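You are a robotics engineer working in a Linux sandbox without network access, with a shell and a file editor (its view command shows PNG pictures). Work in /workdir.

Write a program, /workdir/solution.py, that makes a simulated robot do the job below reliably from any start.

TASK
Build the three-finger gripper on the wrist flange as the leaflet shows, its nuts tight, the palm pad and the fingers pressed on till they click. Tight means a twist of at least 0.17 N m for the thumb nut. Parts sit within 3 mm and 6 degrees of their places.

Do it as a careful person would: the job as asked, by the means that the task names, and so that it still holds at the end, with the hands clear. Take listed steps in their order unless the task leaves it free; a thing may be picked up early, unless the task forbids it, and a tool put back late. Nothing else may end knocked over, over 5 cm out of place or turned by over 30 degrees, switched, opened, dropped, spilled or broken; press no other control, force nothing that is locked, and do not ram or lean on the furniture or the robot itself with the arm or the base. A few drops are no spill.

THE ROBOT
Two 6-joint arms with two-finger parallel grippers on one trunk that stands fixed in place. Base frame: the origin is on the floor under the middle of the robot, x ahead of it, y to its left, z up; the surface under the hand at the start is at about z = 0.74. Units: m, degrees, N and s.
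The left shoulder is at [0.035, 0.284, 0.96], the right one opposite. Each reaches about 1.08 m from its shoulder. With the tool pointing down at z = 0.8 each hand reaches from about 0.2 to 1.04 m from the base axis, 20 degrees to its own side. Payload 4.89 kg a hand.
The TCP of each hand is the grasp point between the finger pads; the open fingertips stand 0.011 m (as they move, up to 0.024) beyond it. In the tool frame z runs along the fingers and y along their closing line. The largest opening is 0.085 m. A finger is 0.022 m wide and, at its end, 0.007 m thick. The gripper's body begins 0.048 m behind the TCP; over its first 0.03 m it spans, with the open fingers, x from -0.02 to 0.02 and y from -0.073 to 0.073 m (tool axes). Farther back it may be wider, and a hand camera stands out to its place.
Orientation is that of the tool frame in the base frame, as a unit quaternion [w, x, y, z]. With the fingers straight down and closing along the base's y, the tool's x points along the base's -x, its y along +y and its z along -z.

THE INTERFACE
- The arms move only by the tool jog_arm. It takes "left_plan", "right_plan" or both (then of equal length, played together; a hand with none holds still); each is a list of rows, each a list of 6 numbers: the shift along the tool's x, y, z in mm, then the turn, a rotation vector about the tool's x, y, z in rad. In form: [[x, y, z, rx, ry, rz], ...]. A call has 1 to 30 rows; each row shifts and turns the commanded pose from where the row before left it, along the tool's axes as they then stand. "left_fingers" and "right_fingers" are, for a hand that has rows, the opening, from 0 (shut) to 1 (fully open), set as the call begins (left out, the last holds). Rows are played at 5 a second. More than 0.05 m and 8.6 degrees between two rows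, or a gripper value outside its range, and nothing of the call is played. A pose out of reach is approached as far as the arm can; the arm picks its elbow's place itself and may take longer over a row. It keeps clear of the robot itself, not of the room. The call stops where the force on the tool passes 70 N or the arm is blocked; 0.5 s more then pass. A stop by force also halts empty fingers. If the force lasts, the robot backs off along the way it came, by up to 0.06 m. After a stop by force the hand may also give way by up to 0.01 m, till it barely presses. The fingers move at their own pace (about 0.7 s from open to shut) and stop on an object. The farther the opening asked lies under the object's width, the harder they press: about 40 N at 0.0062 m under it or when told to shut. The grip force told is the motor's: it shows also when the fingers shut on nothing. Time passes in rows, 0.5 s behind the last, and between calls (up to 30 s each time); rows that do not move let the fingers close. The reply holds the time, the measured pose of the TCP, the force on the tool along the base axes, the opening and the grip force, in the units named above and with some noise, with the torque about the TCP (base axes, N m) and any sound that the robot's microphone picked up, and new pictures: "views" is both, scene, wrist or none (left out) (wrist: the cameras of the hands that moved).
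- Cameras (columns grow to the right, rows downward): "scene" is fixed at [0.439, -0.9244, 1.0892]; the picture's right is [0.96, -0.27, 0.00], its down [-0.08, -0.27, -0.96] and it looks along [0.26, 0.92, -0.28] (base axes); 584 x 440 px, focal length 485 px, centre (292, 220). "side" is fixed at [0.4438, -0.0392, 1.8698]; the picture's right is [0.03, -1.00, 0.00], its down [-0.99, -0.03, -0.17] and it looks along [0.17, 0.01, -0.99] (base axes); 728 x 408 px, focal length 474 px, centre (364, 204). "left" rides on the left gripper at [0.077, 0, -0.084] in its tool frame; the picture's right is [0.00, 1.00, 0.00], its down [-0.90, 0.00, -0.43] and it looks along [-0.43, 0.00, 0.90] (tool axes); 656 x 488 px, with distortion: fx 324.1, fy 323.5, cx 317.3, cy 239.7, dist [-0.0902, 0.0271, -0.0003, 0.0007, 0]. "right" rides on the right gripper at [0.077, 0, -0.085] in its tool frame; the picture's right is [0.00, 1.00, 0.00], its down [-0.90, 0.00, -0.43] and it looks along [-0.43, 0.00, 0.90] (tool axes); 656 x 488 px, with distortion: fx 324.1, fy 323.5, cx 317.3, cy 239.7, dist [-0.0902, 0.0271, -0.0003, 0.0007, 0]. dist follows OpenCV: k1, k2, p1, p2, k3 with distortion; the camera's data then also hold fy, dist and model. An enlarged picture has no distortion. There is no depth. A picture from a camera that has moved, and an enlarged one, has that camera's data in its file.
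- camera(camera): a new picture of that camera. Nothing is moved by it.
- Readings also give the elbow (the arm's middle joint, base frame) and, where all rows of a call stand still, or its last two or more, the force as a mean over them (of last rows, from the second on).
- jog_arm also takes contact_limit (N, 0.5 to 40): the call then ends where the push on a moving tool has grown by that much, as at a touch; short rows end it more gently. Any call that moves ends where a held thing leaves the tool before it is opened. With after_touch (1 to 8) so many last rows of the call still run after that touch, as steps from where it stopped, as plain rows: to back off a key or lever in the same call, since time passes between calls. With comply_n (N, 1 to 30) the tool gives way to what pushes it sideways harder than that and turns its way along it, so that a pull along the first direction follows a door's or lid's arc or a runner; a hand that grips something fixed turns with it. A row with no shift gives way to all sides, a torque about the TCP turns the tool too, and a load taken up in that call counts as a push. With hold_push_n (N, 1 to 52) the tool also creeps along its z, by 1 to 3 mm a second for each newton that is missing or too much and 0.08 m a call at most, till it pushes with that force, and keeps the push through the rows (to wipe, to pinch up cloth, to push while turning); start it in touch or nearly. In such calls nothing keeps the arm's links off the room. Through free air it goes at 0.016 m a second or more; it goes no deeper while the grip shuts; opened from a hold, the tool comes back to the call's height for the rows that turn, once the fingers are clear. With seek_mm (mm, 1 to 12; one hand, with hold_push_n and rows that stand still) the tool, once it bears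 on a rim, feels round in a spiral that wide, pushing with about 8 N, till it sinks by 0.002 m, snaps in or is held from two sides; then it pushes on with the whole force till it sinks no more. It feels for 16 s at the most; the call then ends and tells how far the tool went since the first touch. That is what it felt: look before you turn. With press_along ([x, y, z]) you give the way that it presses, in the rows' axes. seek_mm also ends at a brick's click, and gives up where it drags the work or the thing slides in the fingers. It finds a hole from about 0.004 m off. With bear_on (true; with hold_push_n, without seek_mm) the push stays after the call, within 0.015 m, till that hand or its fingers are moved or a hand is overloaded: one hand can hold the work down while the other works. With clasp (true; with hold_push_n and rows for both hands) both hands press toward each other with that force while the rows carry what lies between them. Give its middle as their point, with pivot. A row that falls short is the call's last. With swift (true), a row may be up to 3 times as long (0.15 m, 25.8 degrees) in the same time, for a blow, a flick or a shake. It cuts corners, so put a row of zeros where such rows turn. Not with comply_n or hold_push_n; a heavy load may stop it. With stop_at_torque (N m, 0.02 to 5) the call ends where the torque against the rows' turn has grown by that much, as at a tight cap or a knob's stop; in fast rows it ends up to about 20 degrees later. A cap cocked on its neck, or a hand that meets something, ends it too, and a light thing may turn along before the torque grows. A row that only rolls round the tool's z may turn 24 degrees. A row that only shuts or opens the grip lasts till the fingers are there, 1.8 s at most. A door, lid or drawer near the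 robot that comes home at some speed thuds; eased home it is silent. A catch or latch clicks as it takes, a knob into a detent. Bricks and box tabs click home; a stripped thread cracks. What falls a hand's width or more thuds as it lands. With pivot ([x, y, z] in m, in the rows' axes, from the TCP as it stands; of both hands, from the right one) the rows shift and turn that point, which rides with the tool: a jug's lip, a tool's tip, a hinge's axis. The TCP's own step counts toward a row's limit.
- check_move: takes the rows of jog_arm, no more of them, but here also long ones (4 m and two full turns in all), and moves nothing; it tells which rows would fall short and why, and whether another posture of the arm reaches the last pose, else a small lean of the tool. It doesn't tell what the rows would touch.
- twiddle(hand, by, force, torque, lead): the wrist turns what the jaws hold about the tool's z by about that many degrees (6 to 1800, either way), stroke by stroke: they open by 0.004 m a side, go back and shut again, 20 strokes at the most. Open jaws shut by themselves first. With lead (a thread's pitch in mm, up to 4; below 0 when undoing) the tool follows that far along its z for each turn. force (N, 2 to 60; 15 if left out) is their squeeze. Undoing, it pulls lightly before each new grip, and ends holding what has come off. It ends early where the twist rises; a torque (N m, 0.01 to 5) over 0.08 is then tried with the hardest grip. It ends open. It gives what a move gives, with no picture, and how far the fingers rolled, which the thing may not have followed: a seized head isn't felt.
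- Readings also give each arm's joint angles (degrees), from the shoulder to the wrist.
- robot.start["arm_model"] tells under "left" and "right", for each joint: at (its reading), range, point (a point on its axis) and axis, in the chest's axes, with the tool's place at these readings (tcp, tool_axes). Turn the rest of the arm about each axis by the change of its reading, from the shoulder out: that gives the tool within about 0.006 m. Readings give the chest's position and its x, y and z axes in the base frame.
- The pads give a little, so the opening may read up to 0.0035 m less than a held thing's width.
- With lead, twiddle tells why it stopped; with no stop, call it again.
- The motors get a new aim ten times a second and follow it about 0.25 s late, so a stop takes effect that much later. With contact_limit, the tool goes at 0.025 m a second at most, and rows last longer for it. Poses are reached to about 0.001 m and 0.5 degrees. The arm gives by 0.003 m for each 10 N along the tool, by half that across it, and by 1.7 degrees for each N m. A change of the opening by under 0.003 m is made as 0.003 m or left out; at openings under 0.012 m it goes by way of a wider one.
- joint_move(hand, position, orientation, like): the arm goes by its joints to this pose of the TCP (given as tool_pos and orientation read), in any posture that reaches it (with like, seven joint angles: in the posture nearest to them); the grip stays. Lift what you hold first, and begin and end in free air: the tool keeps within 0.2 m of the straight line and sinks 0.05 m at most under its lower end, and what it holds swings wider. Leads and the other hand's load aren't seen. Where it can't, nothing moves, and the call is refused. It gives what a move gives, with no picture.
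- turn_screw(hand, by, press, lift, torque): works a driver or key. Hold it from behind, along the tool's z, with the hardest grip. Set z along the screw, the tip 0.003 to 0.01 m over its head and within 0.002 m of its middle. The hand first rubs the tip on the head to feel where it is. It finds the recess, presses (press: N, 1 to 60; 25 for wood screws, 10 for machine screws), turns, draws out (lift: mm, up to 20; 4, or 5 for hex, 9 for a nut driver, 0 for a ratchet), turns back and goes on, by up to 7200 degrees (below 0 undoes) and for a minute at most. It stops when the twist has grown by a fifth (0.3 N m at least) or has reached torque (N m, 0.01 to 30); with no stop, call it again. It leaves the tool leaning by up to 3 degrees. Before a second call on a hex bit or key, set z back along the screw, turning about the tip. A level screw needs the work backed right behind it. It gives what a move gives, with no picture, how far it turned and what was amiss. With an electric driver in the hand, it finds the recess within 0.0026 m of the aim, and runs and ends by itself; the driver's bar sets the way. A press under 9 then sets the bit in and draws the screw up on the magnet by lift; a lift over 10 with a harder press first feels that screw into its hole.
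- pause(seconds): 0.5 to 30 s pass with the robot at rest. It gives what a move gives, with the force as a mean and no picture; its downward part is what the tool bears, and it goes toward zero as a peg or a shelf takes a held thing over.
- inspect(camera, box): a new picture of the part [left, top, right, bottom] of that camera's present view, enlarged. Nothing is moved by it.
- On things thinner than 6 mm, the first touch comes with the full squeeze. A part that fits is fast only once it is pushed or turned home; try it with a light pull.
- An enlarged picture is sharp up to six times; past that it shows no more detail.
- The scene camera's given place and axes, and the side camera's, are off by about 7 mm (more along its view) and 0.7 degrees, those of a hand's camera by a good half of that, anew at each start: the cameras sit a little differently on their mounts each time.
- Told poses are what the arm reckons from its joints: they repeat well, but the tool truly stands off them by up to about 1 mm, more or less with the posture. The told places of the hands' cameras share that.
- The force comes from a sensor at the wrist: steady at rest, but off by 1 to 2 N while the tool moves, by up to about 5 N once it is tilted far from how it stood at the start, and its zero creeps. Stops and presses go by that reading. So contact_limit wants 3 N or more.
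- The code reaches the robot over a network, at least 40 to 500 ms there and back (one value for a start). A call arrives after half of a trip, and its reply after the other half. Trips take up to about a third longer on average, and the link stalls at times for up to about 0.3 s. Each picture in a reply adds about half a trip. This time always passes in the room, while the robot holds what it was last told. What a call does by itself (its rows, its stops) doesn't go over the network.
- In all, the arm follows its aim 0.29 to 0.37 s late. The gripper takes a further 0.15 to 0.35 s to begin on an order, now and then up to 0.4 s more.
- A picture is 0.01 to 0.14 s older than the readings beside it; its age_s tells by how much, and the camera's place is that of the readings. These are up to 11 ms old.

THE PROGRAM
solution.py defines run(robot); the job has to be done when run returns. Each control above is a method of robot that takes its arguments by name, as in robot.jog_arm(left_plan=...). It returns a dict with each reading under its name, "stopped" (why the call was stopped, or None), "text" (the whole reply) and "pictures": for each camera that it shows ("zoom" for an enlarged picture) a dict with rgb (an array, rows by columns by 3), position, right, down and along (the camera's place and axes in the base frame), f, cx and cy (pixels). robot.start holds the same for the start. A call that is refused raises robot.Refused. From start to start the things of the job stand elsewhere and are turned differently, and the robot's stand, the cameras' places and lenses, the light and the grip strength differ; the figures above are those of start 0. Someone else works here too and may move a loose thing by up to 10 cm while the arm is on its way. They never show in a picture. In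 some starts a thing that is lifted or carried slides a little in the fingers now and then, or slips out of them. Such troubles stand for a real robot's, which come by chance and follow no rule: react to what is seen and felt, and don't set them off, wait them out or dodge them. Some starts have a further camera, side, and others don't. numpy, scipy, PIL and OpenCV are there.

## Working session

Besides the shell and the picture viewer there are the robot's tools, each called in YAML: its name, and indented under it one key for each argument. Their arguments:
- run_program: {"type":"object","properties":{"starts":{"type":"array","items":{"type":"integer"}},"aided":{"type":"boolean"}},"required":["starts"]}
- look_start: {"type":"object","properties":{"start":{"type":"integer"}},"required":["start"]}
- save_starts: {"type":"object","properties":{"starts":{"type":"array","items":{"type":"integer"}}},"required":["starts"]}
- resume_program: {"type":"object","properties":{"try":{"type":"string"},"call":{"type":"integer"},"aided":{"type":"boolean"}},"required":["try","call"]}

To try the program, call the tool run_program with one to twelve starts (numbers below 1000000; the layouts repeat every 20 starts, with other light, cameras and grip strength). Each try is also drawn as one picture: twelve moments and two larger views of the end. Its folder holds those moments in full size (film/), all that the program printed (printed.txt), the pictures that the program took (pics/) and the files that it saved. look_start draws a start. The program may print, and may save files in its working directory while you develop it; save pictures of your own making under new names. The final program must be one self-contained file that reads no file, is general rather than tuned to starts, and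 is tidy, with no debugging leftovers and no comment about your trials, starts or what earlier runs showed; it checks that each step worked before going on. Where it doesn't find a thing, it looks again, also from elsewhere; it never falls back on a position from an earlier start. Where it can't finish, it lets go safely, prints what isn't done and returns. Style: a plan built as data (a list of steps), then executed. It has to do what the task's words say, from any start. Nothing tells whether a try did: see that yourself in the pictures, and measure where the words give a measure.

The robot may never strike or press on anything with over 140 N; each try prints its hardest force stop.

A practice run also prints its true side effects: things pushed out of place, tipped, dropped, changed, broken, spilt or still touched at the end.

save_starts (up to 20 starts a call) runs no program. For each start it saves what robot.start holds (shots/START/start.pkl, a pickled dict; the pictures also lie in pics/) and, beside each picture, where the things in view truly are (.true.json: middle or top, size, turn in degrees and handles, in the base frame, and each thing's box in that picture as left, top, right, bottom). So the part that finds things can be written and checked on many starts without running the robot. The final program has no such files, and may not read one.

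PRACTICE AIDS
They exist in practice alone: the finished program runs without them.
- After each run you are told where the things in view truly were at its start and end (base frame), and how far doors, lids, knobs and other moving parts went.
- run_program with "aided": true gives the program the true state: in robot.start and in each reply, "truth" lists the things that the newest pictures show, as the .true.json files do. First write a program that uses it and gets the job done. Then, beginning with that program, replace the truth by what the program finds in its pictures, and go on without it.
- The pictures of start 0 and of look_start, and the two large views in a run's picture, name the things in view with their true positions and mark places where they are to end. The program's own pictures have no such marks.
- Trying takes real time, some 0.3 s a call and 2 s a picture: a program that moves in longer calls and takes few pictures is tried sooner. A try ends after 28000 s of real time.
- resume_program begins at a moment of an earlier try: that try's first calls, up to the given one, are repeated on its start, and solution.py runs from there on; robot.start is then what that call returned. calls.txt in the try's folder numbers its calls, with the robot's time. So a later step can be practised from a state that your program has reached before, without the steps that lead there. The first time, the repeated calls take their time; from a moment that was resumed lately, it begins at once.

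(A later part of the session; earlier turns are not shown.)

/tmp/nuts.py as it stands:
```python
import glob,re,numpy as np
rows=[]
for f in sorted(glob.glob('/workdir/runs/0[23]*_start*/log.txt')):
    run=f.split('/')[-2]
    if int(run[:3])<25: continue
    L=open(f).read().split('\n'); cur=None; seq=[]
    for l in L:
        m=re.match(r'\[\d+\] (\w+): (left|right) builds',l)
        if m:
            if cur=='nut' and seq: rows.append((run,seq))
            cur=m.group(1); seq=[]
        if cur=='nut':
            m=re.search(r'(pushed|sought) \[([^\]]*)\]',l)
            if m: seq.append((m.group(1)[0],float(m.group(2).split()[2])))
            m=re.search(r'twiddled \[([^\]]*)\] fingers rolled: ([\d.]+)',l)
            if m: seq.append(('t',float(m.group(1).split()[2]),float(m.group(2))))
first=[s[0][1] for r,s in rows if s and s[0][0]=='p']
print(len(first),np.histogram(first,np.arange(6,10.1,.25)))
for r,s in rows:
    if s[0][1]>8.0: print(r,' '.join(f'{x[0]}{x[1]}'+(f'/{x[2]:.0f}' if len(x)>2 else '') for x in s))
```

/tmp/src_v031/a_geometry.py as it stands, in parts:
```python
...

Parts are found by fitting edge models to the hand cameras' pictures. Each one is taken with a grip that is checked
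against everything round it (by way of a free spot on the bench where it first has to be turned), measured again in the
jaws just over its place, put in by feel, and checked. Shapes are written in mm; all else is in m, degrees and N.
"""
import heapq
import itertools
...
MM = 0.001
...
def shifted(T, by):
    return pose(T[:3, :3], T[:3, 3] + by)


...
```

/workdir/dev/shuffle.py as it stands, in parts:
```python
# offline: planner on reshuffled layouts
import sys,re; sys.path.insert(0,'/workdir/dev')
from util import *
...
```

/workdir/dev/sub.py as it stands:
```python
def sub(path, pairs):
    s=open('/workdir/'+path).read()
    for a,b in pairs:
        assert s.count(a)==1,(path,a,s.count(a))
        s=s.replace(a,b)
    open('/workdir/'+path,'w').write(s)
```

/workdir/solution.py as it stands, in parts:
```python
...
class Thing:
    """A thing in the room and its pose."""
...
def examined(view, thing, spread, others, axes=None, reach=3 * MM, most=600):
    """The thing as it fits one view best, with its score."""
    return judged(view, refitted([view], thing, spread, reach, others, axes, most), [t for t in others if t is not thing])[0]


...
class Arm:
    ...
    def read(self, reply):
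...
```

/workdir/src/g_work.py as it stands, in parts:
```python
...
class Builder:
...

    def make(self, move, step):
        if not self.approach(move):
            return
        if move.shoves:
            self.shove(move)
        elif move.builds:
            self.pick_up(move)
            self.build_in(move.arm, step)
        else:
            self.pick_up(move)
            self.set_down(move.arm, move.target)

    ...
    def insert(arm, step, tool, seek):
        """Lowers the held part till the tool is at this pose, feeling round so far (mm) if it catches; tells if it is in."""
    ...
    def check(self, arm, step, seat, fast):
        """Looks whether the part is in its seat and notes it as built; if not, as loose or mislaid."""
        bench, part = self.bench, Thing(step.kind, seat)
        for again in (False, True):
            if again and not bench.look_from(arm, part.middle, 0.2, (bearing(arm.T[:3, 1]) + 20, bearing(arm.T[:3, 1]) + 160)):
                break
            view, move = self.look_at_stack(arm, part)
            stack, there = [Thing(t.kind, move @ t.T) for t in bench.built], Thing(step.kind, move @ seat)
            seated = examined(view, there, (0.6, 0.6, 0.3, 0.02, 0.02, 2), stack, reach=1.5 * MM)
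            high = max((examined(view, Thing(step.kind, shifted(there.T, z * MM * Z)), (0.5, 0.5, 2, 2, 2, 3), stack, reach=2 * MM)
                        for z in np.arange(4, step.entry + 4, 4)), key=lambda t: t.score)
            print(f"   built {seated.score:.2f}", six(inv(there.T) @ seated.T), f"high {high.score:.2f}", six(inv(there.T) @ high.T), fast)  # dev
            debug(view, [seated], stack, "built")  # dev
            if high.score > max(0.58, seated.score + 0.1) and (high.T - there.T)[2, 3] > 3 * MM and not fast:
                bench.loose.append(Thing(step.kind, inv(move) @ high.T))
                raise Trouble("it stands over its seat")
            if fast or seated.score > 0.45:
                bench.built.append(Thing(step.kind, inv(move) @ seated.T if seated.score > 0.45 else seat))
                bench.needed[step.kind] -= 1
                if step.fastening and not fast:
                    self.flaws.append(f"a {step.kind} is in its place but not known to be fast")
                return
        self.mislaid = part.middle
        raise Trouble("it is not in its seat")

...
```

run_program:
  starts: [80,81,82,83,84,85,86,87,88,89]

```text
start 80: the program ran to its end; ended at 1549 s after 551 calls; force stops 0; side effects: none; picture: runs/031_start80/film.png
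truly, at the start (base frame, m): servo motor middle [0.76, 0.278, 0.761], turned -52.0 degrees; spacer sleeve middle [0.648, 0.22, 0.754], turned 179.0 degrees; spacer sleeve middle [0.572, 0.144, 0.754], turned -96.0 degrees; spacer sleeve middle [0.666, 0.262, 0.754], turned 47.0 degrees; guide plate middle [0.773, 0.147, 0.752], turned -172.0 degrees; cam disc middle [0.717, 0.366, 0.749], turned 161.0 degrees; finger slider middle [0.565, -0.4, 0.756], turned 123.0 degrees; finger slider middle [0.965, -0.328, 0.756], turned 94.0 degrees; finger slider middle [0.955, -0.219, 0.756], turned -96.0 degrees; cover plate middle [0.819, -0.183, 0.751], turned -13.0 degrees; thumb nut middle [0.846, -0.044, 0.749], turned -114.0 degrees; thumb nut middle [0.751, -0.381, 0.749], turned 15.0 degrees; thumb nut middle [0.553, -0.161, 0.749], turned -168.0 degrees; palm pad middle [0.84, -0.314, 0.748], turned -80.0 degrees; gripper finger middle [0.6, -0.01, 0.75], turned 98.0 degrees; gripper finger middle [0.619, -0.104, 0.753], turned -82.0 degrees
truly, at the end (base frame, m): servo motor middle [0.738, -0.009, 0.781], turned -90.0 degrees; spacer sleeve middle [0.749, 0.031, 0.774], turned -146.0 degrees; spacer sleeve middle [0.677, -0.01, 0.774], turned -97.0 degrees; spacer sleeve middle [0.749, -0.051, 0.774], turned -5.0 degrees; guide plate middle [0.725, -0.01, 0.801], turned 150.0 degrees; cam disc middle [0.726, -0.009, 0.803], turned 150.0 degrees; finger slider middle [0.764, -0.009, 0.814], turned -91.0 degrees; finger slider middle [0.707, -0.042, 0.814], turned 150.0 degrees; finger slider middle [0.707, 0.023, 0.814], turned 30.0 degrees; cover plate middle [0.725, -0.009, 0.824], turned 30.0 degrees; thumb nut middle [0.749, -0.051, 0.828], turned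 -133.0 degrees; thumb nut middle [0.749, 0.032, 0.828], turned -1.0 degrees; thumb nut middle [0.677, -0.01, 0.828], turned 172.0 degrees; palm pad middle [0.725, -0.009, 0.833], turned -18.0 degrees; gripper finger middle [0.706, -0.044, 0.86], turned 151.0 degrees; gripper finger middle [0.767, -0.01, 0.86], turned -91.0 degrees
The gripper is built.
real 1671 s cpu 156 rss 331

start 81: the program ran to its end; ended at 1622 s after 656 calls; force stops 0; side effects: none; picture: runs/031_start81/film.png
truly, at the start (base frame, m): servo motor middle [0.574, 0.161, 0.761], turned -123.0 degrees; spacer sleeve middle [0.507, 0.191, 0.754], turned -107.0 degrees; spacer sleeve middle [0.795, 0.201, 0.754], turned -72.0 degrees; spacer sleeve middle [0.514, -0.038, 0.754], turned -59.0 degrees; guide plate middle [0.687, 0.136, 0.752], turned 171.0 degrees; cam disc middle [0.709, 0.32, 0.749], turned 2.0 degrees; finger slider middle [0.77, 0.019, 0.757], turned -159.0 degrees; finger slider middle [0.693, -0.341, 0.756], turned 18.0 degrees; finger slider middle [0.744, -0.078, 0.761], turned 65.0 degrees; cover plate middle [0.746, -0.209, 0.751], turned -98.0 degrees; thumb nut middle [0.562, -0.413, 0.749], turned -21.0 degrees; thumb nut middle [0.758, -0.372, 0.749], turned 131.0 degrees; thumb nut middle [0.59, -0.088, 0.749], turned -134.0 degrees; palm pad middle [0.952, -0.3, 0.748], turned -41.0 degrees; gripper finger middle [0.527, -0.175, 0.75], turned 57.0 degrees; gripper finger middle [0.513, -0.309, 0.755], turned 180.0 degrees
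truly, at the end (base frame, m): servo motor middle [0.687, -0.01, 0.781], turned -90.0 degrees; spacer sleeve middle [0.7, 0.032, 0.774], turned -164.0 degrees; spacer sleeve middle [0.699, -0.052, 0.774], turned -140.0 degrees; spacer sleeve middle [0.627, -0.009, 0.774], turned -56.0 degrees; guide plate middle [0.675, -0.01, 0.801], turned 150.0 degrees; cam disc middle [0.676, -0.01, 0.803], turned -91.0 degrees; finger slider middle [0.656, -0.044, 0.814], turned 150.0 degrees; finger slider middle [0.714, -0.01, 0.814], turned -90.0 degrees; finger slider middle [0.657, 0.022, 0.814], turned 31.0 degrees; cover plate middle [0.675, -0.01, 0.824], turned -90.0 degrees; thumb nut middle [0.699, -0.052, 0.828], turned -44.0 degrees; thumb nut middle [0.627, -0.01, 0.828], turned 102.0 degrees; thumb nut middle [0.699, 0.032, 0.828], turned -143.0 degrees; palm pad middle [0.675, -0.01, 0.833], turned -23.0 degrees; gripper finger middle [0.717, -0.01, 0.86], turned -90.0 degrees; gripper finger middle [0.655, -0.046, 0.86], turned 150.0 degrees
servo: it slipped out of the jaws
nut: it slipped out of the jaws
The gripper is built.
real 1954 s cpu 236 rss 332

start 82: the program ran to its end; ended at 1421 s after 554 calls; force stops 0; side effects: none; picture: runs/031_start82/film.png
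truly, at the start (base frame, m): servo motor middle [0.616, 0.289, 0.761], turned -139.0 degrees; spacer sleeve middle [0.737, 0.222, 0.754], turned -20.0 degrees; spacer sleeve middle [0.511, 0.507, 0.754], turned 133.0 degrees; spacer sleeve middle [0.796, 0.213, 0.754], turned -173.0 degrees; guide plate middle [0.508, 0.187, 0.752], turned -179.0 degrees; cam disc middle [0.799, 0.311, 0.749], turned 119.0 degrees; finger slider middle [0.607, 0.2, 0.75], turned -76.0 degrees; finger slider middle [0.776, -0.267, 0.756], turned 30.0 degrees; finger slider middle [0.721, -0.099, 0.756], turned 69.0 degrees; cover plate middle [0.905, -0.222, 0.751], turned -95.0 degrees; thumb nut middle [0.828, -0.121, 0.749], turned 106.0 degrees; thumb nut middle [0.52, -0.279, 0.749], turned -79.0 degrees; thumb nut middle [0.791, -0.196, 0.749], turned 84.0 degrees; palm pad middle [0.475, -0.183, 0.748], turned 50.0 degrees; gripper finger middle [0.836, -0.029, 0.75], turned -95.0 degrees; gripper finger middle [0.743, 0.061, 0.758], turned -107.0 degrees
truly, at the end (base frame, m): servo motor middle [0.687, 0.09, 0.781], turned -90.0 degrees; spacer sleeve middle [0.627, 0.09, 0.774], turned -15.0 degrees; spacer sleeve middle [0.7, 0.131, 0.774], turned 179.0 degrees; spacer sleeve middle [0.699, 0.049, 0.774], turned 136.0 degrees; guide plate middle [0.675, 0.09, 0.801], turned 150.0 degrees; cam disc middle [0.675, 0.091, 0.803], turned 149.0 degrees; finger slider middle [0.713, 0.09, 0.814], turned -90.0 degrees; finger slider middle [0.657, 0.058, 0.814], turned 150.0 degrees; finger slider middle [0.656, 0.124, 0.814], turned 29.0 degrees; cover plate middle [0.675, 0.09, 0.824], turned -90.0 degrees; thumb nut middle [0.699, 0.048, 0.828], turned 89.0 degrees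; thumb nut middle [0.627, 0.09, 0.828], turned -100.0 degrees; thumb nut middle [0.699, 0.132, 0.828], turned 127.0 degrees; palm pad middle [0.675, 0.09, 0.833], turned 100.0 degrees; gripper finger middle [0.716, 0.09, 0.86], turned -90.0 degrees; gripper finger middle [0.654, 0.127, 0.86], turned 29.0 degrees
The gripper is built.
real 1557 s cpu 151 rss 328

start 83: the program ran to its end; ended at 2006 s after 668 calls; force stops 0; side effects: none; picture: runs/031_start83/film.png
truly, at the start (base frame, m): servo motor middle [0.518, 0.225, 0.761], turned 135.0 degrees; spacer sleeve middle [0.417, 0.085, 0.754], turned 48.0 degrees; spacer sleeve middle [0.736, 0.183, 0.754], turned 178.0 degrees; spacer sleeve middle [0.453, 0.125, 0.754], turned 9.0 degrees; guide plate middle [0.657, 0.325, 0.752], turned 42.0 degrees; cam disc middle [0.45, 0.329, 0.749], turned 128.0 degrees; finger slider middle [0.682, -0.237, 0.756], turned -28.0 degrees; finger slider middle [0.428, 0.014, 0.756], turned 45.0 degrees; finger slider middle [0.5, 0.043, 0.756], turned -108.0 degrees; cover plate middle [0.711, -0.046, 0.751], turned -91.0 degrees; thumb nut middle [0.785, -0.17, 0.749], turned -147.0 degrees; thumb nut middle [0.436, -0.065, 0.749], turned -179.0 degrees; thumb nut middle [0.447, -0.179, 0.749], turned 29.0 degrees; palm pad middle [0.723, -0.166, 0.748], turned -35.0 degrees; gripper finger middle [0.558, -0.315, 0.75], turned -105.0 degrees; gripper finger middle [0.577, -0.005, 0.75], turned 149.0 degrees
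truly, at the end (base frame, m): servo motor middle [0.637, 0.09, 0.781], turned -90.0 degrees; spacer sleeve middle [0.65, 0.132, 0.774], turned -6.0 degrees; spacer sleeve middle [0.578, 0.09, 0.774], turned 178.0 degrees; spacer sleeve middle [0.649, 0.048, 0.774], turned -35.0 degrees; guide plate middle [0.625, 0.09, 0.801], turned 30.0 degrees; cam disc middle [0.625, 0.09, 0.803], turned 147.0 degrees; finger slider middle [0.606, 0.124, 0.814], turned 31.0 degrees; finger slider middle [0.607, 0.057, 0.814], turned 149.0 degrees; finger slider middle [0.665, 0.09, 0.814], turned -90.0 degrees; cover plate middle [0.626, 0.089, 0.824], turned -90.0 degrees; thumb nut middle [0.649, 0.132, 0.828], turned -173.0 degrees; thumb nut middle [0.649, 0.048, 0.828], turned 169.0 degrees; thumb nut middle [0.577, 0.09, 0.828], turned 10.0 degrees; palm pad middle [0.626, 0.089, 0.833], turned -19.0 degrees; gripper finger middle [0.605, 0.054, 0.86], turned 149.0 degrees; gripper finger middle [0.668, 0.09, 0.86], turned -91.0 degrees
servo: it slipped out of the jaws
servo: it slipped out of the jaws
finger: it slipped out of the jaws
The gripper is built.
real 2663 s cpu 718 rss 398

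start 84: the program ran to its end; ended at 1542 s after 608 calls; force stops 0; side effects: none; picture: runs/031_start84/film.png
truly, at the start (base frame, m): servo motor middle [0.503, 0.295, 0.761], turned 66.0 degrees; spacer sleeve middle [0.425, 0.08, 0.754], turned -98.0 degrees; spacer sleeve middle [0.415, 0.018, 0.754], turned -25.0 degrees; spacer sleeve middle [0.61, 0.338, 0.754], turned 75.0 degrees; guide plate middle [0.571, 0.029, 0.752], turned 102.0 degrees; cam disc middle [0.473, 0.189, 0.749], turned -82.0 degrees; finger slider middle [0.723, -0.108, 0.756], turned 97.0 degrees; finger slider middle [0.4, -0.105, 0.756], turned 135.0 degrees; finger slider middle [0.361, -0.417, 0.756], turned -5.0 degrees; cover plate middle [0.666, -0.296, 0.751], turned -104.0 degrees; thumb nut middle [0.712, -0.409, 0.749], turned 82.0 degrees; thumb nut middle [0.599, -0.418, 0.749], turned -33.0 degrees; thumb nut middle [0.425, -0.496, 0.749], turned 89.0 degrees; palm pad middle [0.693, -0.168, 0.748], turned 84.0 degrees; gripper finger middle [0.48, -0.107, 0.755], turned 131.0 degrees; gripper finger middle [0.412, -0.38, 0.75], turned -54.0 degrees
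truly, at the end (base frame, m): servo motor middle [0.588, -0.11, 0.781], turned -90.0 degrees; spacer sleeve middle [0.599, -0.151, 0.774], turned -127.0 degrees; spacer sleeve middle [0.527, -0.11, 0.774], turned -25.0 degrees; spacer sleeve middle [0.599, -0.069, 0.774], turned -10.0 degrees; guide plate middle [0.576, -0.109, 0.801], turned 150.0 degrees; cam disc middle [0.576, -0.109, 0.803], turned -90.0 degrees; finger slider middle [0.557, -0.142, 0.814], turned 150.0 degrees; finger slider middle [0.615, -0.109, 0.814], turned -90.0 degrees; finger slider middle [0.556, -0.077, 0.814], turned 30.0 degrees; cover plate middle [0.575, -0.109, 0.824], turned -90.0 degrees; thumb nut middle [0.599, -0.068, 0.828], turned 160.0 degrees; thumb nut middle [0.599, -0.151, 0.828], turned -35.0 degrees; thumb nut middle [0.527, -0.11, 0.828], turned 68.0 degrees; palm pad middle [0.575, -0.109, 0.833], turned 60.0 degrees; gripper finger middle [0.555, -0.074, 0.86], turned 30.0 degrees; gripper finger middle [0.618, -0.109, 0.86], turned -90.0 degrees
nut: it slipped out of the jaws
The gripper is built.
real 1648 s cpu 155 rss 335

start 85: the program ran to its end; ended at 1470 s after 550 calls; force stops 0; side effects: none; picture: runs/031_start85/film.png
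truly, at the start (base frame, m): servo motor middle [0.436, -0.076, 0.761], turned 10.0 degrees; spacer sleeve middle [0.652, 0.178, 0.754], turned -179.0 degrees; spacer sleeve middle [0.484, 0.302, 0.754], turned 118.0 degrees; spacer sleeve middle [0.526, 0.264, 0.754], turned 40.0 degrees; guide plate middle [0.526, 0.141, 0.752], turned 134.0 degrees; cam disc middle [0.624, 0.291, 0.749], turned -95.0 degrees; finger slider middle [0.507, 0.007, 0.756], turned 132.0 degrees; finger slider middle [0.429, -0.247, 0.756], turned -94.0 degrees; finger slider middle [0.569, -0.1, 0.76], turned 8.0 degrees; cover plate middle [0.723, -0.224, 0.751], turned -89.0 degrees; thumb nut middle [0.775, -0.359, 0.749], turned -50.0 degrees; thumb nut middle [0.735, -0.094, 0.749], turned 54.0 degrees; thumb nut middle [0.705, -0.321, 0.749], turned 153.0 degrees; palm pad middle [0.454, -0.377, 0.748], turned 30.0 degrees; gripper finger middle [0.728, 0.005, 0.754], turned 44.0 degrees; gripper finger middle [0.658, -0.378, 0.75], turned -171.0 degrees
truly, at the end (base frame, m): servo motor middle [0.637, -0.01, 0.781], turned -89.0 degrees; spacer sleeve middle [0.578, -0.01, 0.774], turned -175.0 degrees; spacer sleeve middle [0.649, 0.031, 0.774], turned 171.0 degrees; spacer sleeve middle [0.649, -0.051, 0.774], turned -23.0 degrees; guide plate middle [0.625, -0.01, 0.801], turned 150.0 degrees; cam disc middle [0.626, -0.01, 0.803], turned -90.0 degrees; finger slider middle [0.606, -0.042, 0.814], turned 150.0 degrees; finger slider middle [0.664, -0.009, 0.814], turned -90.0 degrees; finger slider middle [0.607, 0.022, 0.814], turned 29.0 degrees; cover plate middle [0.625, -0.01, 0.824], turned -90.0 degrees; thumb nut middle [0.649, -0.051, 0.828], turned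 -73.0 degrees; thumb nut middle [0.577, -0.01, 0.828], turned 35.0 degrees; thumb nut middle [0.649, 0.032, 0.828], turned 134.0 degrees; palm pad middle [0.625, -0.01, 0.833], turned -17.0 degrees; gripper finger middle [0.606, 0.025, 0.86], turned 29.0 degrees; gripper finger middle [0.667, -0.009, 0.86], turned -90.0 degrees
The gripper is built.
real 1692 s cpu 153 rss 334

start 86: the program ran to its end; ended at 1502 s after 549 calls; force stops 0; side effects: none; picture: runs/031_start86/film.png
truly, at the start (base frame, m): servo motor middle [0.535, 0.129, 0.761], turned -158.0 degrees; spacer sleeve middle [0.607, 0.257, 0.754], turned 29.0 degrees; spacer sleeve middle [0.56, 0.337, 0.754], turned -78.0 degrees; spacer sleeve middle [0.543, 0.285, 0.754], turned 46.0 degrees; guide plate middle [0.716, 0.135, 0.752], turned -180.0 degrees; cam disc middle [0.789, 0.37, 0.749], turned 12.0 degrees; finger slider middle [0.52, 0.087, 0.75], turned 118.0 degrees; finger slider middle [0.432, -0.193, 0.756], turned 75.0 degrees; finger slider middle [0.834, -0.352, 0.756], turned -115.0 degrees; cover plate middle [0.684, -0.198, 0.751], turned 179.0 degrees; thumb nut middle [0.665, -0.42, 0.749], turned -142.0 degrees; thumb nut middle [0.43, -0.344, 0.749], turned 71.0 degrees; thumb nut middle [0.9, -0.301, 0.749], turned -89.0 degrees; palm pad middle [0.75, -0.351, 0.748], turned -35.0 degrees; gripper finger middle [0.653, -0.349, 0.75], turned -150.0 degrees; gripper finger middle [0.814, -0.231, 0.75], turned -12.0 degrees
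truly, at the end (base frame, m): servo motor middle [0.638, -0.01, 0.781], turned -90.0 degrees; spacer sleeve middle [0.577, -0.01, 0.774], turned 30.0 degrees; spacer sleeve middle [0.649, -0.051, 0.774], turned -145.0 degrees; spacer sleeve middle [0.649, 0.031, 0.774], turned 81.0 degrees; guide plate middle [0.625, -0.01, 0.801], turned 150.0 degrees; cam disc middle [0.626, -0.011, 0.803], turned 28.0 degrees; finger slider middle [0.606, -0.044, 0.814], turned 150.0 degrees; finger slider middle [0.607, 0.023, 0.814], turned 30.0 degrees; finger slider middle [0.665, -0.01, 0.814], turned -90.0 degrees; cover plate middle [0.625, -0.011, 0.824], turned 150.0 degrees; thumb nut middle [0.649, 0.032, 0.828], turned -160.0 degrees; thumb nut middle [0.649, -0.052, 0.828], turned 48.0 degrees; thumb nut middle [0.577, -0.01, 0.828], turned -105.0 degrees; palm pad middle [0.625, -0.011, 0.833], turned -26.0 degrees; gripper finger middle [0.605, 0.025, 0.86], turned 30.0 degrees; gripper finger middle [0.605, -0.046, 0.86], turned 150.0 degrees
The gripper is built.
real 1647 s cpu 151 rss 326

start 87: the program ran to its end; ended at 1481 s after 527 calls; force stops 0; side effects: none; picture: runs/031_start87/film.png
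truly, at the start (base frame, m): servo motor middle [0.582, 0.227, 0.761], turned 3.0 degrees; spacer sleeve middle [0.629, 0.347, 0.754], turned 41.0 degrees; spacer sleeve middle [0.651, 0.259, 0.754], turned -63.0 degrees; spacer sleeve middle [0.702, 0.315, 0.754], turned -120.0 degrees; guide plate middle [0.845, 0.237, 0.752], turned 3.0 degrees; cam disc middle [0.748, 0.393, 0.749], turned -130.0 degrees; finger slider middle [0.64, 0.194, 0.756], turned 39.0 degrees; finger slider middle [0.57, 0.109, 0.756], turned -140.0 degrees; finger slider middle [0.643, -0.332, 0.756], turned -64.0 degrees; cover plate middle [0.788, -0.157, 0.751], turned -89.0 degrees; thumb nut middle [0.539, -0.085, 0.749], turned 132.0 degrees; thumb nut middle [0.967, -0.255, 0.749], turned 170.0 degrees; thumb nut middle [0.813, -0.282, 0.749], turned 22.0 degrees; palm pad middle [0.545, -0.213, 0.748], turned -122.0 degrees; gripper finger middle [0.585, -0.022, 0.75], turned -163.0 degrees; gripper finger middle [0.891, -0.328, 0.75], turned 89.0 degrees
truly, at the end (base frame, m): servo motor middle [0.737, 0.04, 0.781], turned -90.0 degrees; spacer sleeve middle [0.75, -0.001, 0.774], turned -23.0 degrees; spacer sleeve middle [0.677, 0.039, 0.774], turned -61.0 degrees; spacer sleeve middle [0.749, 0.082, 0.774], turned -67.0 degrees; guide plate middle [0.725, 0.04, 0.801], turned 30.0 degrees; cam disc middle [0.726, 0.039, 0.803], turned 150.0 degrees; finger slider middle [0.707, 0.072, 0.814], turned 30.0 degrees; finger slider middle [0.706, 0.006, 0.814], turned 150.0 degrees; finger slider middle [0.764, 0.04, 0.814], turned -91.0 degrees; cover plate middle [0.725, 0.04, 0.824], turned -90.0 degrees; thumb nut middle [0.749, 0.082, 0.828], turned 119.0 degrees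; thumb nut middle [0.677, 0.04, 0.828], turned 147.0 degrees; thumb nut middle [0.749, -0.002, 0.828], turned -6.0 degrees; palm pad middle [0.725, 0.04, 0.833], turned -63.0 degrees; gripper finger middle [0.705, 0.004, 0.86], turned 150.0 degrees; gripper finger middle [0.706, 0.075, 0.86], turned 30.0 degrees
The gripper is built.
real 1620 s cpu 137 rss 334

start 88: the program ran to its end; ended at 1663 s after 591 calls; force stops 0; side effects: none; picture: runs/031_start88/film.png
truly, at the start (base frame, m): servo motor middle [0.735, -0.061, 0.761], turned 151.0 degrees; spacer sleeve middle [0.441, 0.226, 0.754], turned 127.0 degrees; spacer sleeve middle [0.554, 0.042, 0.754], turned -104.0 degrees; spacer sleeve middle [0.796, 0.211, 0.754], turned 65.0 degrees; guide plate middle [0.697, 0.09, 0.752], turned 118.0 degrees; cam disc middle [0.76, 0.342, 0.749], turned 104.0 degrees; finger slider middle [0.454, -0.144, 0.756], turned 94.0 degrees; finger slider middle [0.691, -0.363, 0.756], turned -87.0 degrees; finger slider middle [0.446, -0.307, 0.756], turned 114.0 degrees; cover plate middle [0.711, -0.244, 0.751], turned -99.0 degrees; thumb nut middle [0.919, -0.316, 0.749], turned 4.0 degrees; thumb nut middle [0.521, -0.098, 0.749], turned 116.0 degrees; thumb nut middle [0.739, -0.37, 0.749], turned -137.0 degrees; palm pad middle [0.706, -0.425, 0.748], turned 140.0 degrees; gripper finger middle [0.771, -0.128, 0.75], turned -179.0 degrees; gripper finger middle [0.837, -0.338, 0.75], turned 133.0 degrees
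truly, at the end (base frame, m): servo motor middle [0.638, -0.059, 0.781], turned -90.0 degrees; spacer sleeve middle [0.649, -0.101, 0.774], turned 78.0 degrees; spacer sleeve middle [0.649, -0.019, 0.774], turned -92.0 degrees; spacer sleeve middle [0.577, -0.06, 0.774], turned 59.0 degrees; guide plate middle [0.625, -0.06, 0.801], turned 150.0 degrees; cam disc middle [0.626, -0.059, 0.803], turned 151.0 degrees; finger slider middle [0.607, -0.091, 0.814], turned 150.0 degrees; finger slider middle [0.607, -0.027, 0.814], turned 30.0 degrees; finger slider middle [0.664, -0.059, 0.814], turned -91.0 degrees; cover plate middle [0.625, -0.059, 0.824], turned -90.0 degrees; thumb nut middle [0.577, -0.06, 0.828], turned -72.0 degrees; thumb nut middle [0.649, -0.101, 0.828], turned 97.0 degrees; thumb nut middle [0.649, -0.018, 0.828], turned -103.0 degrees; palm pad middle [0.625, -0.059, 0.833], turned -148.0 degrees; gripper finger middle [0.606, -0.024, 0.86], turned 30.0 degrees; gripper finger middle [0.667, -0.059, 0.86], turned -91.0 degrees
nut: it slipped out of the jaws
The gripper is built.
real 1728 s cpu 162 rss 337

start 89: the program ran to its end; ended at 1842 s after 649 calls; force stops 0; side effects: none; picture: runs/031_start89/film.png
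truly, at the start (base frame, m): servo motor middle [0.967, 0.406, 0.761], turned -39.0 degrees; spacer sleeve middle [0.617, 0.001, 0.754], turned -8.0 degrees; spacer sleeve middle [0.587, 0.454, 0.754], turned -38.0 degrees; spacer sleeve middle [0.53, 0.24, 0.754], turned 60.0 degrees; guide plate middle [0.699, 0.238, 0.752], turned -166.0 degrees; cam disc middle [0.672, 0.405, 0.749], turned -51.0 degrees; finger slider middle [0.561, 0.059, 0.756], turned -15.0 degrees; finger slider middle [0.581, 0.12, 0.756], turned 148.0 degrees; finger slider middle [0.965, -0.202, 0.756], turned 79.0 degrees; cover plate middle [0.811, -0.106, 0.751], turned -110.0 degrees; thumb nut middle [0.691, -0.281, 0.749], turned -64.0 degrees; thumb nut middle [0.818, -0.307, 0.749], turned 51.0 degrees; thumb nut middle [0.786, -0.258, 0.749], turned -144.0 degrees; palm pad middle [0.539, -0.265, 0.748], turned 170.0 degrees; gripper finger middle [0.914, -0.292, 0.75], turned -47.0 degrees; gripper finger middle [0.845, 0.137, 0.75], turned -72.0 degrees
truly, at the end (base frame, m): servo motor middle [0.737, 0.09, 0.781], turned -90.0 degrees; spacer sleeve middle [0.677, 0.089, 0.774], turned -11.0 degrees; spacer sleeve middle [0.749, 0.048, 0.774], turned 9.0 degrees; spacer sleeve middle [0.749, 0.132, 0.774], turned 0.0 degrees; guide plate middle [0.725, 0.09, 0.801], turned 150.0 degrees; cam disc middle [0.726, 0.09, 0.803], turned -90.0 degrees; finger slider middle [0.707, 0.123, 0.814], turned 30.0 degrees; finger slider middle [0.707, 0.058, 0.814], turned 150.0 degrees; finger slider middle [0.764, 0.09, 0.814], turned -90.0 degrees; cover plate middle [0.725, 0.09, 0.824], turned -90.0 degrees; thumb nut middle [0.677, 0.09, 0.828], turned -79.0 degrees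; thumb nut middle [0.749, 0.132, 0.828], turned 37.0 degrees; thumb nut middle [0.749, 0.048, 0.828], turned -164.0 degrees; palm pad middle [0.725, 0.09, 0.833], turned -131.0 degrees; gripper finger middle [0.767, 0.09, 0.86], turned -90.0 degrees; gripper finger middle [0.706, 0.056, 0.86], turned 150.0 degrees
servo: it slipped out of the jaws
finger: it slipped out of the jaws
finger: it slipped out of the jaws
The gripper is built.
real 2312 s cpu 520 rss 330
```

```bash
cd /workdir && for s in 83 89; do echo == $s; grep -vE "^\[[0-9]+\]    (stack|base|lowered|pushed|pressed|twiddled|at grasp|load|built|kept|down)" runs/031_start$s/log.txt | awk '/slipped/{n=24} n>0{print; n--}' | cut -c1-190; done | head -130
```

```text
== 83
[84] servo: it slipped out of the jaws
[84]    searching {'servo': 1} search_flange [0.6139 0.1073 0.8592] cpu 88
[91]    doubts finger [ 0.768 -0.282  0.75 ] 0.4170666244530657
[94]    sight finger 0.85 flat 0.82 moved -0.2 -0.0 0.3 -0.0 -0.3 -0.0 free-flat -0.2 0.2 0.0 0.0 0.1 1.2
[94]    found servo []
[94]    searching {'servo': 1} search_changes [0.6139 0.1073 0.8592] cpu 232
[101]    found servo [([0.553, 0.241, 0.762], 0.84)]
[103]    sight servo 0.88 flat 0.86 moved -0.4 -0.7 -0.3 0.0 0.4 0.0 free-flat -0.1 0.1 1.2 -0.1 0.2 -0.1
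[103] servo: left builds=True shoves=False tilt 0/0 w 28 at [0.554 0.24  0.762] up 1.0 t 306.5
[107]    sight servo 0.94 flat 0.93 moved -0.1 -0.1 -0.0 -0.0 -0.0 -0.0 free-flat 0.2 -0.0 -0.3 -0.0 -0.2 0.0
[115] servo: it slipped out of the jaws
[115]    searching {'servo': 1} search_changes [0.5821 0.1711 0.8491] cpu 244
[121]    found servo [([0.562, 0.201, 0.763], 0.81), ([0.391, 0.076, 0.763], 0.68), ([0.391, 0.161, 0.755], 0.54)]
[123]    sight servo 0.79 flat 0.84 moved 0.5 -0.2 -1.1 0.3 -0.1 -0.2 free-flat -0.3 -1.7 1.0 -3.5 0.3 0.2
[123] servo: left builds=True shoves=False tilt 0/0 w 28 at [0.562 0.201 0.762] up 1.0 t 355.4
[127]    sight servo 0.92 flat 0.92 moved 0.3 -0.1 -0.0 -0.0 -0.0 0.1 free-flat 0.1 -0.0 -0.0 -0.1 -0.3 0.0
[144] sleeve: left builds=True shoves=False tilt 7/0 w 18 at [0.735 0.184 0.755] up 0.99 t 392.2
[148]    sight sleeve 0.89 flat 0.88 moved 1.1 -3.2 -0.4 -6.5 -1.2 -3.5 free-flat -0.0 0.0 0.3 0.0 -0.3 0.7
[165] sleeve: left builds=True shoves=False tilt 7/0 w 18 at [0.452 0.127 0.753] up 0.99 t 433.8
[169]    sight sleeve 0.87 flat 0.87 moved 2.0 -2.7 1.0 -6.0 -3.7 1.6 free-flat 0.0 -0.0 0.2 0.1 -0.2 0.0
[169] sleeve: left builds=True shoves=False tilt 0/0 w 18 at [0.453 0.125 0.754] up 1.0 t 441.5
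[173]    sight sleeve 0.88 flat 0.88 moved 0.4 0.3 0.0 -0.0 0.0 1.6 free-flat -0.1 0.0 0.4 -0.1 -0.2 -0.3
[190] sleeve: left builds=True shoves=False tilt 6/0 w 18 at [0.417 0.083 0.755] up 1.0 t 480.6
[194]    sight sleeve 0.89 flat 0.88 moved -0.9 2.7 -0.6 4.9 2.7 -2.2 free-flat -0.0 0.0 0.4 -0.1 -0.3 0.9
[211] guide: left builds=True shoves=False tilt 0/0 w 32 at [0.657 0.324 0.752] up 1.0 t 521.4
[215]    sight guide 0.83 flat 0.73 moved 0.5 -0.3 0.0 -0.0 -0.0 -0.0 free-flat -0.2 0.4 1.0 -0.1 -0.1 -0.0
[232] cam: left builds=True shoves=False tilt 1/0 w 22 at [0.45  0.329 0.748] up 1.0 t 560.7
[236]    sight cam 0.91 flat 0.90 moved 0.3 -0.1 0.4 -0.3 1.5 0.2 free-flat -0.2 -0.2 0.6 -0.1 0.1 0.1
[253] slider: left builds=True shoves=False tilt 34/0 w 16 at [0.5   0.043 0.757] up 0.83 t 600.3
[257]    sight slider 0.84 flat 0.83 moved 0.3 -0.0 -0.1 -0.6 0.1 0.3 free-flat -0.2 -0.0 0.6 -0.1 -0.2 -0.1
[274] slider: left builds=True shoves=False tilt 35/0 w 14 at [0.428 0.014 0.756] up 0.82 t 639.3
[278]    sight slider 0.89 flat 0.89 moved 0.3 0.4 0.3 0.0 -0.0 0.0 free-flat 0.0 -0.2 0.6 0.2 -0.0 -0.0
[295] slider: right builds=True shoves=False tilt 35/0 w 14 at [ 0.682 -0.237  0.756] up 0.82 t 284.5
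[301]    sight slider 0.93 flat 0.92 moved -0.1 -0.1 -0.1 -0.0 0.0 0.0 free-flat -0.0 -0.1 0.1 -0.4 0.0 -0.0
[524] finger: it slipped out of the jaws
[524]    searching {'finger': 1} search_changes [0.6502 0.0122 0.9267] cpu 306
[531]    found finger [([0.598, -0.145, 0.773], 0.33)]
[534]    sight finger 0.09 flat 0.05 moved 7.1 41.6 48.4 82.4 1.2 -10.7 free-flat 4.6 -53.4 32.7 -81.2 -1.9 7.5
[534]    sight finger 0.18 flat 0.21 moved -97.4 0.7 68.3 -3.2 100.0 -5.2 free-flat -4.7 -1.3 1.8 -0.3 -4.9 -2.9
[534]    searching {'finger': 1} search_flange [0.6502 0.0122 0.9267] cpu 421
[541]    found finger []
[541]    searching {'finger': 1} search_changes [0.6502 0.0122 0.9267] cpu 561
[566]    found finger [([0.835, -0.04, 0.75], 0.61)]
[568]    sight finger 0.77 flat 0.74 moved -0.3 -0.0 -0.4 -0.4 0.3 1.5 free-flat -0.2 1.8 -0.2 1.3 0.1 0.1
[568] finger: right builds=False shoves=False tilt 47/45 w 21 at [ 0.768 -0.282  0.75 ] up -0.03 t 1741.8
[574]    sight finger 0.80 flat 0.80 moved 0.1 0.0 0.3 -0.0 0.4 0.0 free-flat -0.1 0.2 -0.7 -0.1 -0.0 0.6
[587] finger: right builds=True shoves=False tilt 0/0 w 18 at [ 0.72  -0.215  0.78 ] up 1.0 t 1838.0
[591]    sight finger 0.87 flat 0.85 moved 0.1 -0.4 -0.0 0.0 0.0 0.8 free-flat -0.2 0.1 0.3 0.1 0.4 -0.2
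[609] finger: right builds=False shoves=False tilt 2/2 w 21 at [ 0.835 -0.04   0.75 ] up -0.03 t 1881.0
[613]    sight finger 0.80 flat 0.75 moved -0.3 -0.0 -0.4 -0.0 0.0 -0.0 free-flat -0.0 -2.0 1.2 -0.7 0.0 -0.9
[626] finger: right builds=False shoves=False tilt 47/45 w 21 at [ 0.72 -0.1   0.75] up -0.03 t 1921.1
[630]    sight finger 0.89 flat 0.88 moved -0.5 -0.1 -1.5 -0.0 0.1 -0.0 free-flat -0.1 -1.2 -0.3 -0.1 0.1 0.0
[643] finger: right builds=True shoves=False tilt 0/0 w 18 at [ 0.72 -0.1   0.78] up 1.0 t 1951.9
[647]    sight finger 0.89 flat 0.85 moved 0.3 1.8 -0.0 0.0 0.0 -0.3 free-flat -0.2 0.1 0.4 0.1 0.5 -0.2
[668] The gripper is built.
[668] real 2663 s cpu 718 rss 398
== 89
[102] servo: it slipped out of the jaws
[102]    searching {'servo': 1} search_flange [0.7265 0.0906 0.8196] cpu 97
[109]    found servo [([0.737, 0.09, 0.781], 0.74)]
[111]    sight servo 0.77 flat 0.73 moved -0.2 -0.2 -0.2 -0.2 0.6 -0.2 free-flat -0.1 0.1 1.0 0.1 -0.2 -0.1
[111] servo: left builds=True shoves=False tilt 0/0 w 28 at [0.737 0.09  0.781] up 1.0 t 278.2
[115]    sight servo 0.87 flat 0.82 moved 0.2 0.1 -0.2 0.0 -0.0 -0.1 free-flat -0.9 -0.1 1.5 -0.0 0.2 0.1
[132] sleeve: left builds=True shoves=False tilt 0/0 w 18 at [0.617 0.002 0.754] up 1.0 t 308.7
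[136]    sight sleeve 0.88 flat 0.87 moved 0.1 -0.2 0.0 0.0 -0.0 -3.3 free-flat -0.1 0.0 0.4 0.1 -0.3 0.1
[153] sleeve: left builds=True shoves=False tilt 0/0 w 18 at [0.531 0.24  0.754] up 1.0 t 348.6
[157]    sight sleeve 0.85 flat 0.84 moved -0.0 -0.0 0.0 0.0 -0.0 -3.4 free-flat -0.0 -0.0 0.3 0.1 -0.3 0.2
[174] sleeve: left builds=True shoves=False tilt 7/0 w 18 at [0.587 0.453 0.754] up 0.99 t 386.6
[178]    sight sleeve 0.89 flat 0.88 moved -1.8 2.3 0.8 6.0 3.0 -2.4 free-flat 0.1 0.0 0.1 0.1 -0.2 -0.3
[196] guide: left builds=True shoves=False tilt 0/0 w 32 at [0.81  0.31  0.752] up 1.0 t 428.4
[200]    sight guide 0.81 flat 0.78 moved -0.1 0.0 0.0 -0.0 -0.0 -0.3 free-flat -0.1 0.2 0.5 -0.0 0.1 0.0
[217] cam: left builds=True shoves=False tilt 0/0 w 22 at [0.672 0.405 0.748] up 1.0 t 465.6
[221]    sight cam 0.90 flat 0.89 moved -0.2 -0.4 0.3 0.0 0.4 0.2 free-flat -0.2 -0.0 0.5 -0.1 0.1 0.1
[239] slider: left builds=True shoves=False tilt 20/15 w 14 at [0.58  0.12  0.756] up 0.82 t 504.1
[243]    sight slider 0.89 flat 0.88 moved -0.1 -0.1 -0.1 0.0 0.0 -0.0 free-flat -0.0 -0.1 0.3 0.2 0.1 0.1
[260] slider: left builds=True shoves=False tilt 35/0 w 14 at [0.561 0.059 0.756] up 0.82 t 538.0
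[264]    sight slider 0.89 flat 0.88 moved 0.2 -0.0 -0.0 -0.0 -0.1 0.2 free-flat 0.0 0.1 0.5 -0.4 -0.0 -0.0
[281] slider: right builds=True shoves=False tilt 34/0 w 14 at [ 0.965 -0.202  0.756] up 0.83 t 150.7
[287]    sight slider 0.89 flat 0.88 moved -0.3 0.1 0.7 -0.6 -1.0 -0.7 free-flat 0.0 -0.2 0.7 0.4 0.0 0.1
[305] cover: right builds=True shoves=False tilt 0/0 w 20 at [ 0.811 -0.106  0.751] up 1.0 t 618.8
[309]    sight cover 0.91 flat 0.88 moved -0.0 -1.1 -0.5 0.1 -0.3 0.1 free-flat -0.0 -0.2 -0.5 -0.3 0.0 0.0
[493] finger: it slipped out of the jaws
[493]    searching {'finger': 1} search_changes [0.5641 0.1155 0.8138] cpu 284
[500]    found finger [([0.604, 0.202, 0.751], 0.68), ([0.606, 0.246, 0.749], 0.34)]
[503]    sight finger 0.81 flat 0.80 moved 0.2 0.1 0.1 0.8 -0.3 1.6 free-flat -0.2 -1.0 -0.1 -0.3 0.2 0.3
[503] finger: left builds=False shoves=False tilt 47/45 w 21 at [0.603 0.202 0.75 ] up -0.03 t 1525.4
[508]    sight finger 0.88 flat 0.88 moved -0.0 0.0 0.0 -0.0 0.1 -0.0 free-flat -0.0 -0.5 -0.1 -0.5 0.0 0.0
[521] finger: left builds=True shoves=False tilt 0/0 w 18 at [0.595 0.265 0.78 ] up 1.0 t 1558.8
[525]    sight finger 0.87 flat 0.85 moved -0.1 1.6 -0.0 0.0 0.0 -0.8 free-flat -0.0 0.1 0.5 0.1 0.3 -0.1
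[542] finger: right builds=False shoves=False tilt 2/2 w 21 at [ 0.914 -0.291  0.749] up -0.03 t 1521.4
[548]    sight finger 0.84 flat 0.80 moved 0.3 -1.3 -0.4 -0.0 0.1 -1.7 free-flat -0.0 1.6 0.9 0.5 -0.0 0.6
[561] finger: left builds=False shoves=False tilt 28/28 w 21 at [ 0.82  -0.205  0.75 ] up -0.03 t 1605.8
[567]    sight finger 0.78 flat 0.78 moved -0.4 0.0 -1.3 0.0 0.4 0.0 free-flat 0.0 0.0 -0.1 0.2 -0.1 0.1
[574] finger: it slipped out of the jaws
[574]    searching {'finger': 1} search_changes [ 0.7787 -0.2039  0.8019] cpu 397
[583]    found finger [([0.816, -0.205, 0.75], 0.62)]
[585]    sight finger 0.80 flat 0.82 moved 0.6 0.4 0.4 0.2 -0.7 -0.1 free-flat -0.1 -0.5 -0.2 -0.4 0.1 0.4
[585] finger: left builds=False shoves=False tilt 28/28 w 21 at [ 0.816 -0.205  0.75 ] up -0.03 t 1672.5
[590]    sight finger 0.78 flat 0.78 moved -0.2 0.0 -1.0 0.0 0.2 0.0 free-flat -0.0 -0.1 -0.2 0.0 -0.0 0.2
[604] finger: left builds=False shoves=False tilt 47/45 w 21 at [0.66  0.285 0.75 ] up -0.03 t 1762.4
[608]    sight finger 0.87 flat 0.85 moved 0.0 0.1 -4.0 -0.0 0.1 -0.0 free-flat 0.1 -0.6 0.0 -0.5 -0.0 -0.5
[608] finger: left builds=False shoves=False tilt 47/45 w 21 at [0.656 0.285 0.75 ] up -0.03 t 1768.3
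[612]    sight finger 0.88 flat 0.87 moved -0.1 0.0 0.1 0.0 0.1 0.0 free-flat 0.0 -0.8 -0.3 -2.4 -0.2 0.9
[625] finger: left builds=True shoves=False tilt 0/0 w 18 at [0.655 0.285 0.78 ] up 1.0 t 1796.1
[629]    sight finger 0.89 flat 0.88 moved 0.5 -1.3 -0.0 -0.0 -0.0 1.0 free-flat 0.2 0.0 -0.6 -0.0 0.0 0.1
[649] The gripper is built.
[649] real 2312 s cpu 520 rss 330
```

```bash
cd /workdir && for s in 80 81 82 83 84 85 86 87 88 89; do f=runs/031_start$s/log.txt; echo "$s torque-asked $(grep -c 'torque asked' $f) twiddles $(grep -c twiddled $f) snaps $(grep -c 'heard: snap' $f) topped $(grep -c topped $f) fastTrue $(grep -c 'built.*True' $f) sought $(grep -c sought $f) shoves $(grep -c shoved $f)"; done; python /tmp/nuts.py | grep 031_; cat runs/031_start80/calls.txt | sed -n 1,6p | cut -c1-200
```

```text
80 torque-asked 3 twiddles 9 snaps 4 topped 7 fastTrue 7 sought 0 shoves 0
81 torque-asked 2 twiddles 9 snaps 4 topped 9 fastTrue 7 sought 0 shoves 0
82 torque-asked 3 twiddles 9 snaps 4 topped 7 fastTrue 7 sought 0 shoves 0
83 torque-asked 2 twiddles 9 snaps 4 topped 8 fastTrue 7 sought 0 shoves 0
84 torque-asked 3 twiddles 9 snaps 4 topped 8 fastTrue 7 sought 0 shoves 0
85 torque-asked 1 twiddles 9 snaps 4 topped 7 fastTrue 7 sought 0 shoves 0
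86 torque-asked 2 twiddles 9 snaps 4 topped 7 fastTrue 7 sought 0 shoves 0
87 torque-asked 3 twiddles 9 snaps 4 topped 6 fastTrue 7 sought 0 shoves 0
88 torque-asked 3 twiddles 9 snaps 4 topped 8 fastTrue 7 sought 0 shoves 0
89 torque-asked 3 twiddles 9 snaps 4 topped 8 fastTrue 7 sought 0 shoves 0
031_start81 p8.29 t35.3/1030 t33.6/900 t32.7/268
031_start82 p8.09 t36.3/980 t33.5/900 t32.9/286
031_start82 p8.69 p7.97 t36.4/1030 t34.1/900 t32.9/254
031_start82 p8.1 t36.3/1020 t34.6/900 t34.2/272
031_start83 p8.1 t35.6/1020 t33.2/900 t32.7/259
031_start83 p8.15 t36.1/1030 t34.1/900 t33.3/268
031_start84 p8.37 t37.8/960 t35.9/900 t35.0/302
031_start85 p8.28 t36.2/1040 t34.2/900 t34.3/269
031_start85 p8.18 t35.0/1050 t31.5/900 t31.0/243
031_start85 p8.16 t34.7/1030 t31.9/900 t31.4/372
031_start86 p8.16 t35.8/1020 t32.9/900 t32.5/258
031_start86 p8.29 t34.7/1020 t31.7/910 t30.5/258
031_start86 p8.04 t34.1/1010 t32.0/900 t31.8/320
031_start87 p8.1 t35.3/1050 t33.2/900 t32.1/245
031_start87 p8.26 t35.2/1040 t33.6/900 t33.2/251
031_start88 p8.49 p7.84 t34.1/1090 t31.6/900 t31.4/181
031_start88 p8.1 t36.0/1030 t32.7/900 t32.2/258
031_start89 p8.18 t35.4/1020 t33.1/900 t32.8/263
031_start89 p8.12 t34.0/1020 t32.1/900 t30.3/298
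1 3.0 s jog_arm
2 5.7 s jog_arm
3 5.9 s inspect
4 8.6 s jog_arm
5 8.8 s inspect
6 11.6 s jog_arm
```

```bash
cd /workdir && for f in runs/0{25,27,29,31}_start*/log.txt; do grep "at grasp" $f | awk '{print $NF}' | sort -n | awk '{a[NR]=$1} END{printf "%s ", a[int(NR/2)]}'; done; echo; python - <<'EOF'
import sys; sys.path.insert(0,'/workdir/dev')
from sub import sub
sub('src/g_work.py',[("""            high = max((examined(view, Thing(step.kind, shifted(there.T, z * MM * Z)), (0.5, 0.5, 2, 2, 2, 3), stack, reach=2 * MM)
                        for z in np.arange(4, step.entry + 4, 4)), key=lambda t: t.score)
""","""            raised = [Thing(step.kind, shifted(there.T, z * MM * Z)) for z in np.arange(4, step.entry + 4, 4)]
            high = max((examined(view, t, (0.5, 0.5, 2, 2, 2, 3), stack, reach=2 * MM) for t in raised), key=lambda t: t.score)
"""),
('''    def make(self, move, step):
''','''    def make(self, move, step):
        """Makes the move, unless a close look at its thing calls for a new plan."""
''')])
sub('src/a_geometry.py',[("""Parts are found by fitting edge models to the hand cameras' pictures. Each one is taken with a grip that is checked
against everything round it (by way of a free spot on the bench where it first has to be turned), measured again in the
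jaws just over its place, put in by feel, and checked. Shapes are written in mm; all else is in m, degrees and N.
""","""Parts are found by fitting edge models to the hand cameras' pictures. Each one is taken with a grip that is checked
against everything round it (by way of a free spot on the bench where it first has to be turned, and after a push where
it lies hemmed in), measured again in the jaws just over its place, put in by feel, and checked. Shapes are written in
mm; all else is in m, degrees and N.
""")])
EOF
dev/final.sh; wc -l solution.py; python -m pyflakes solution.py 2>&1 | head; grep -nE "debug|six\(|extra\(|keep\(|# dev|import time|open\(|pickle|truth|start [0-9]" solution.py; awk 'length>128' solution.py; grep -n "print(" solution.py; python - <<'EOF'
import ast,builtins
src=open('/workdir/solution.py').read(); t=ast.parse(src)
names={n.id for n in ast.walk(t) if isinstance(n,ast.Name) and isinstance(n.ctx,ast.Load)}|{n.attr for n in ast.walk(t) if isinstance(n,ast.Attribute) and isinstance(n.ctx,ast.Load)}
for n in ast.walk(t):
    if isinstance(n,(ast.FunctionDef,ast.ClassDef)) and n.name not in names and not n.name.startswith('__'): print('unused def',n.name)
    if isinstance(n,(ast.Import,ast.ImportFrom)):
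        for a in n.names:
            if (a.asname or a.name) not in names: print('unused import',a.name)
    if isinstance(n,ast.FunctionDef):
        st={x.id for x in ast.walk(n) if isinstance(x,ast.Name) and isinstance(x.ctx,ast.Store)}; ld={x.id for x in ast.walk(n) if isinstance(x,ast.Name) and isinstance(x.ctx,ast.Load)}
        if st-ld-{'_'}: print('unused local',n.name,st-ld)
ns={}; exec(compile(src,'s','exec'),ns)
stored={x.id for x in ast.walk(t) if isinstance(x,ast.Name) and isinstance(x.ctx,ast.Store)}|{x.arg for x in ast.walk(t) if isinstance(x,ast.arg)}|{x.name for x in ast.walk(t) if isinstance(x,(ast.FunctionDef,ast.ExceptHandler))}
print('undefined',{n.id for n in ast.walk(t) if isinstance(n,ast.Name) and isinstance(n.ctx,ast.Load)}-stored-set(ns)-set(dir(builtins)))
EOF
```

```text
42.7 32.8 30.8 26.9 26.7 31.6 26.7 24.8 41.9 40.8 41.7 30.8 38.8 33.8 35.8 26.8 36.8 32.7 43.8 29.8 32.9 29.9 38.8 34.8 24.8 27.8 40.8 33.8 39.8 33.7 34.8 23.9 34.0 26.8 37.9 25.7 22.8 31.8 24.5 33.8 
1959 solution.py
python3.13: No module named pyflakes
1634:                print(f"{step.kind}: {trouble}")
1819:                print(f"{step.kind}: it slipped out of the jaws at its seat")
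1924:                print(f"While taking the hands clear: {why}")
1954:        print(f"Stopped: {why}. Not built in: {', '.join(step.kind for step in undone)}.")
1957:        print(f"Not done: {flaw}.")
1959:        print("The gripper is built.")
unused def run
unused def press
unused def screw
undefined set()
```

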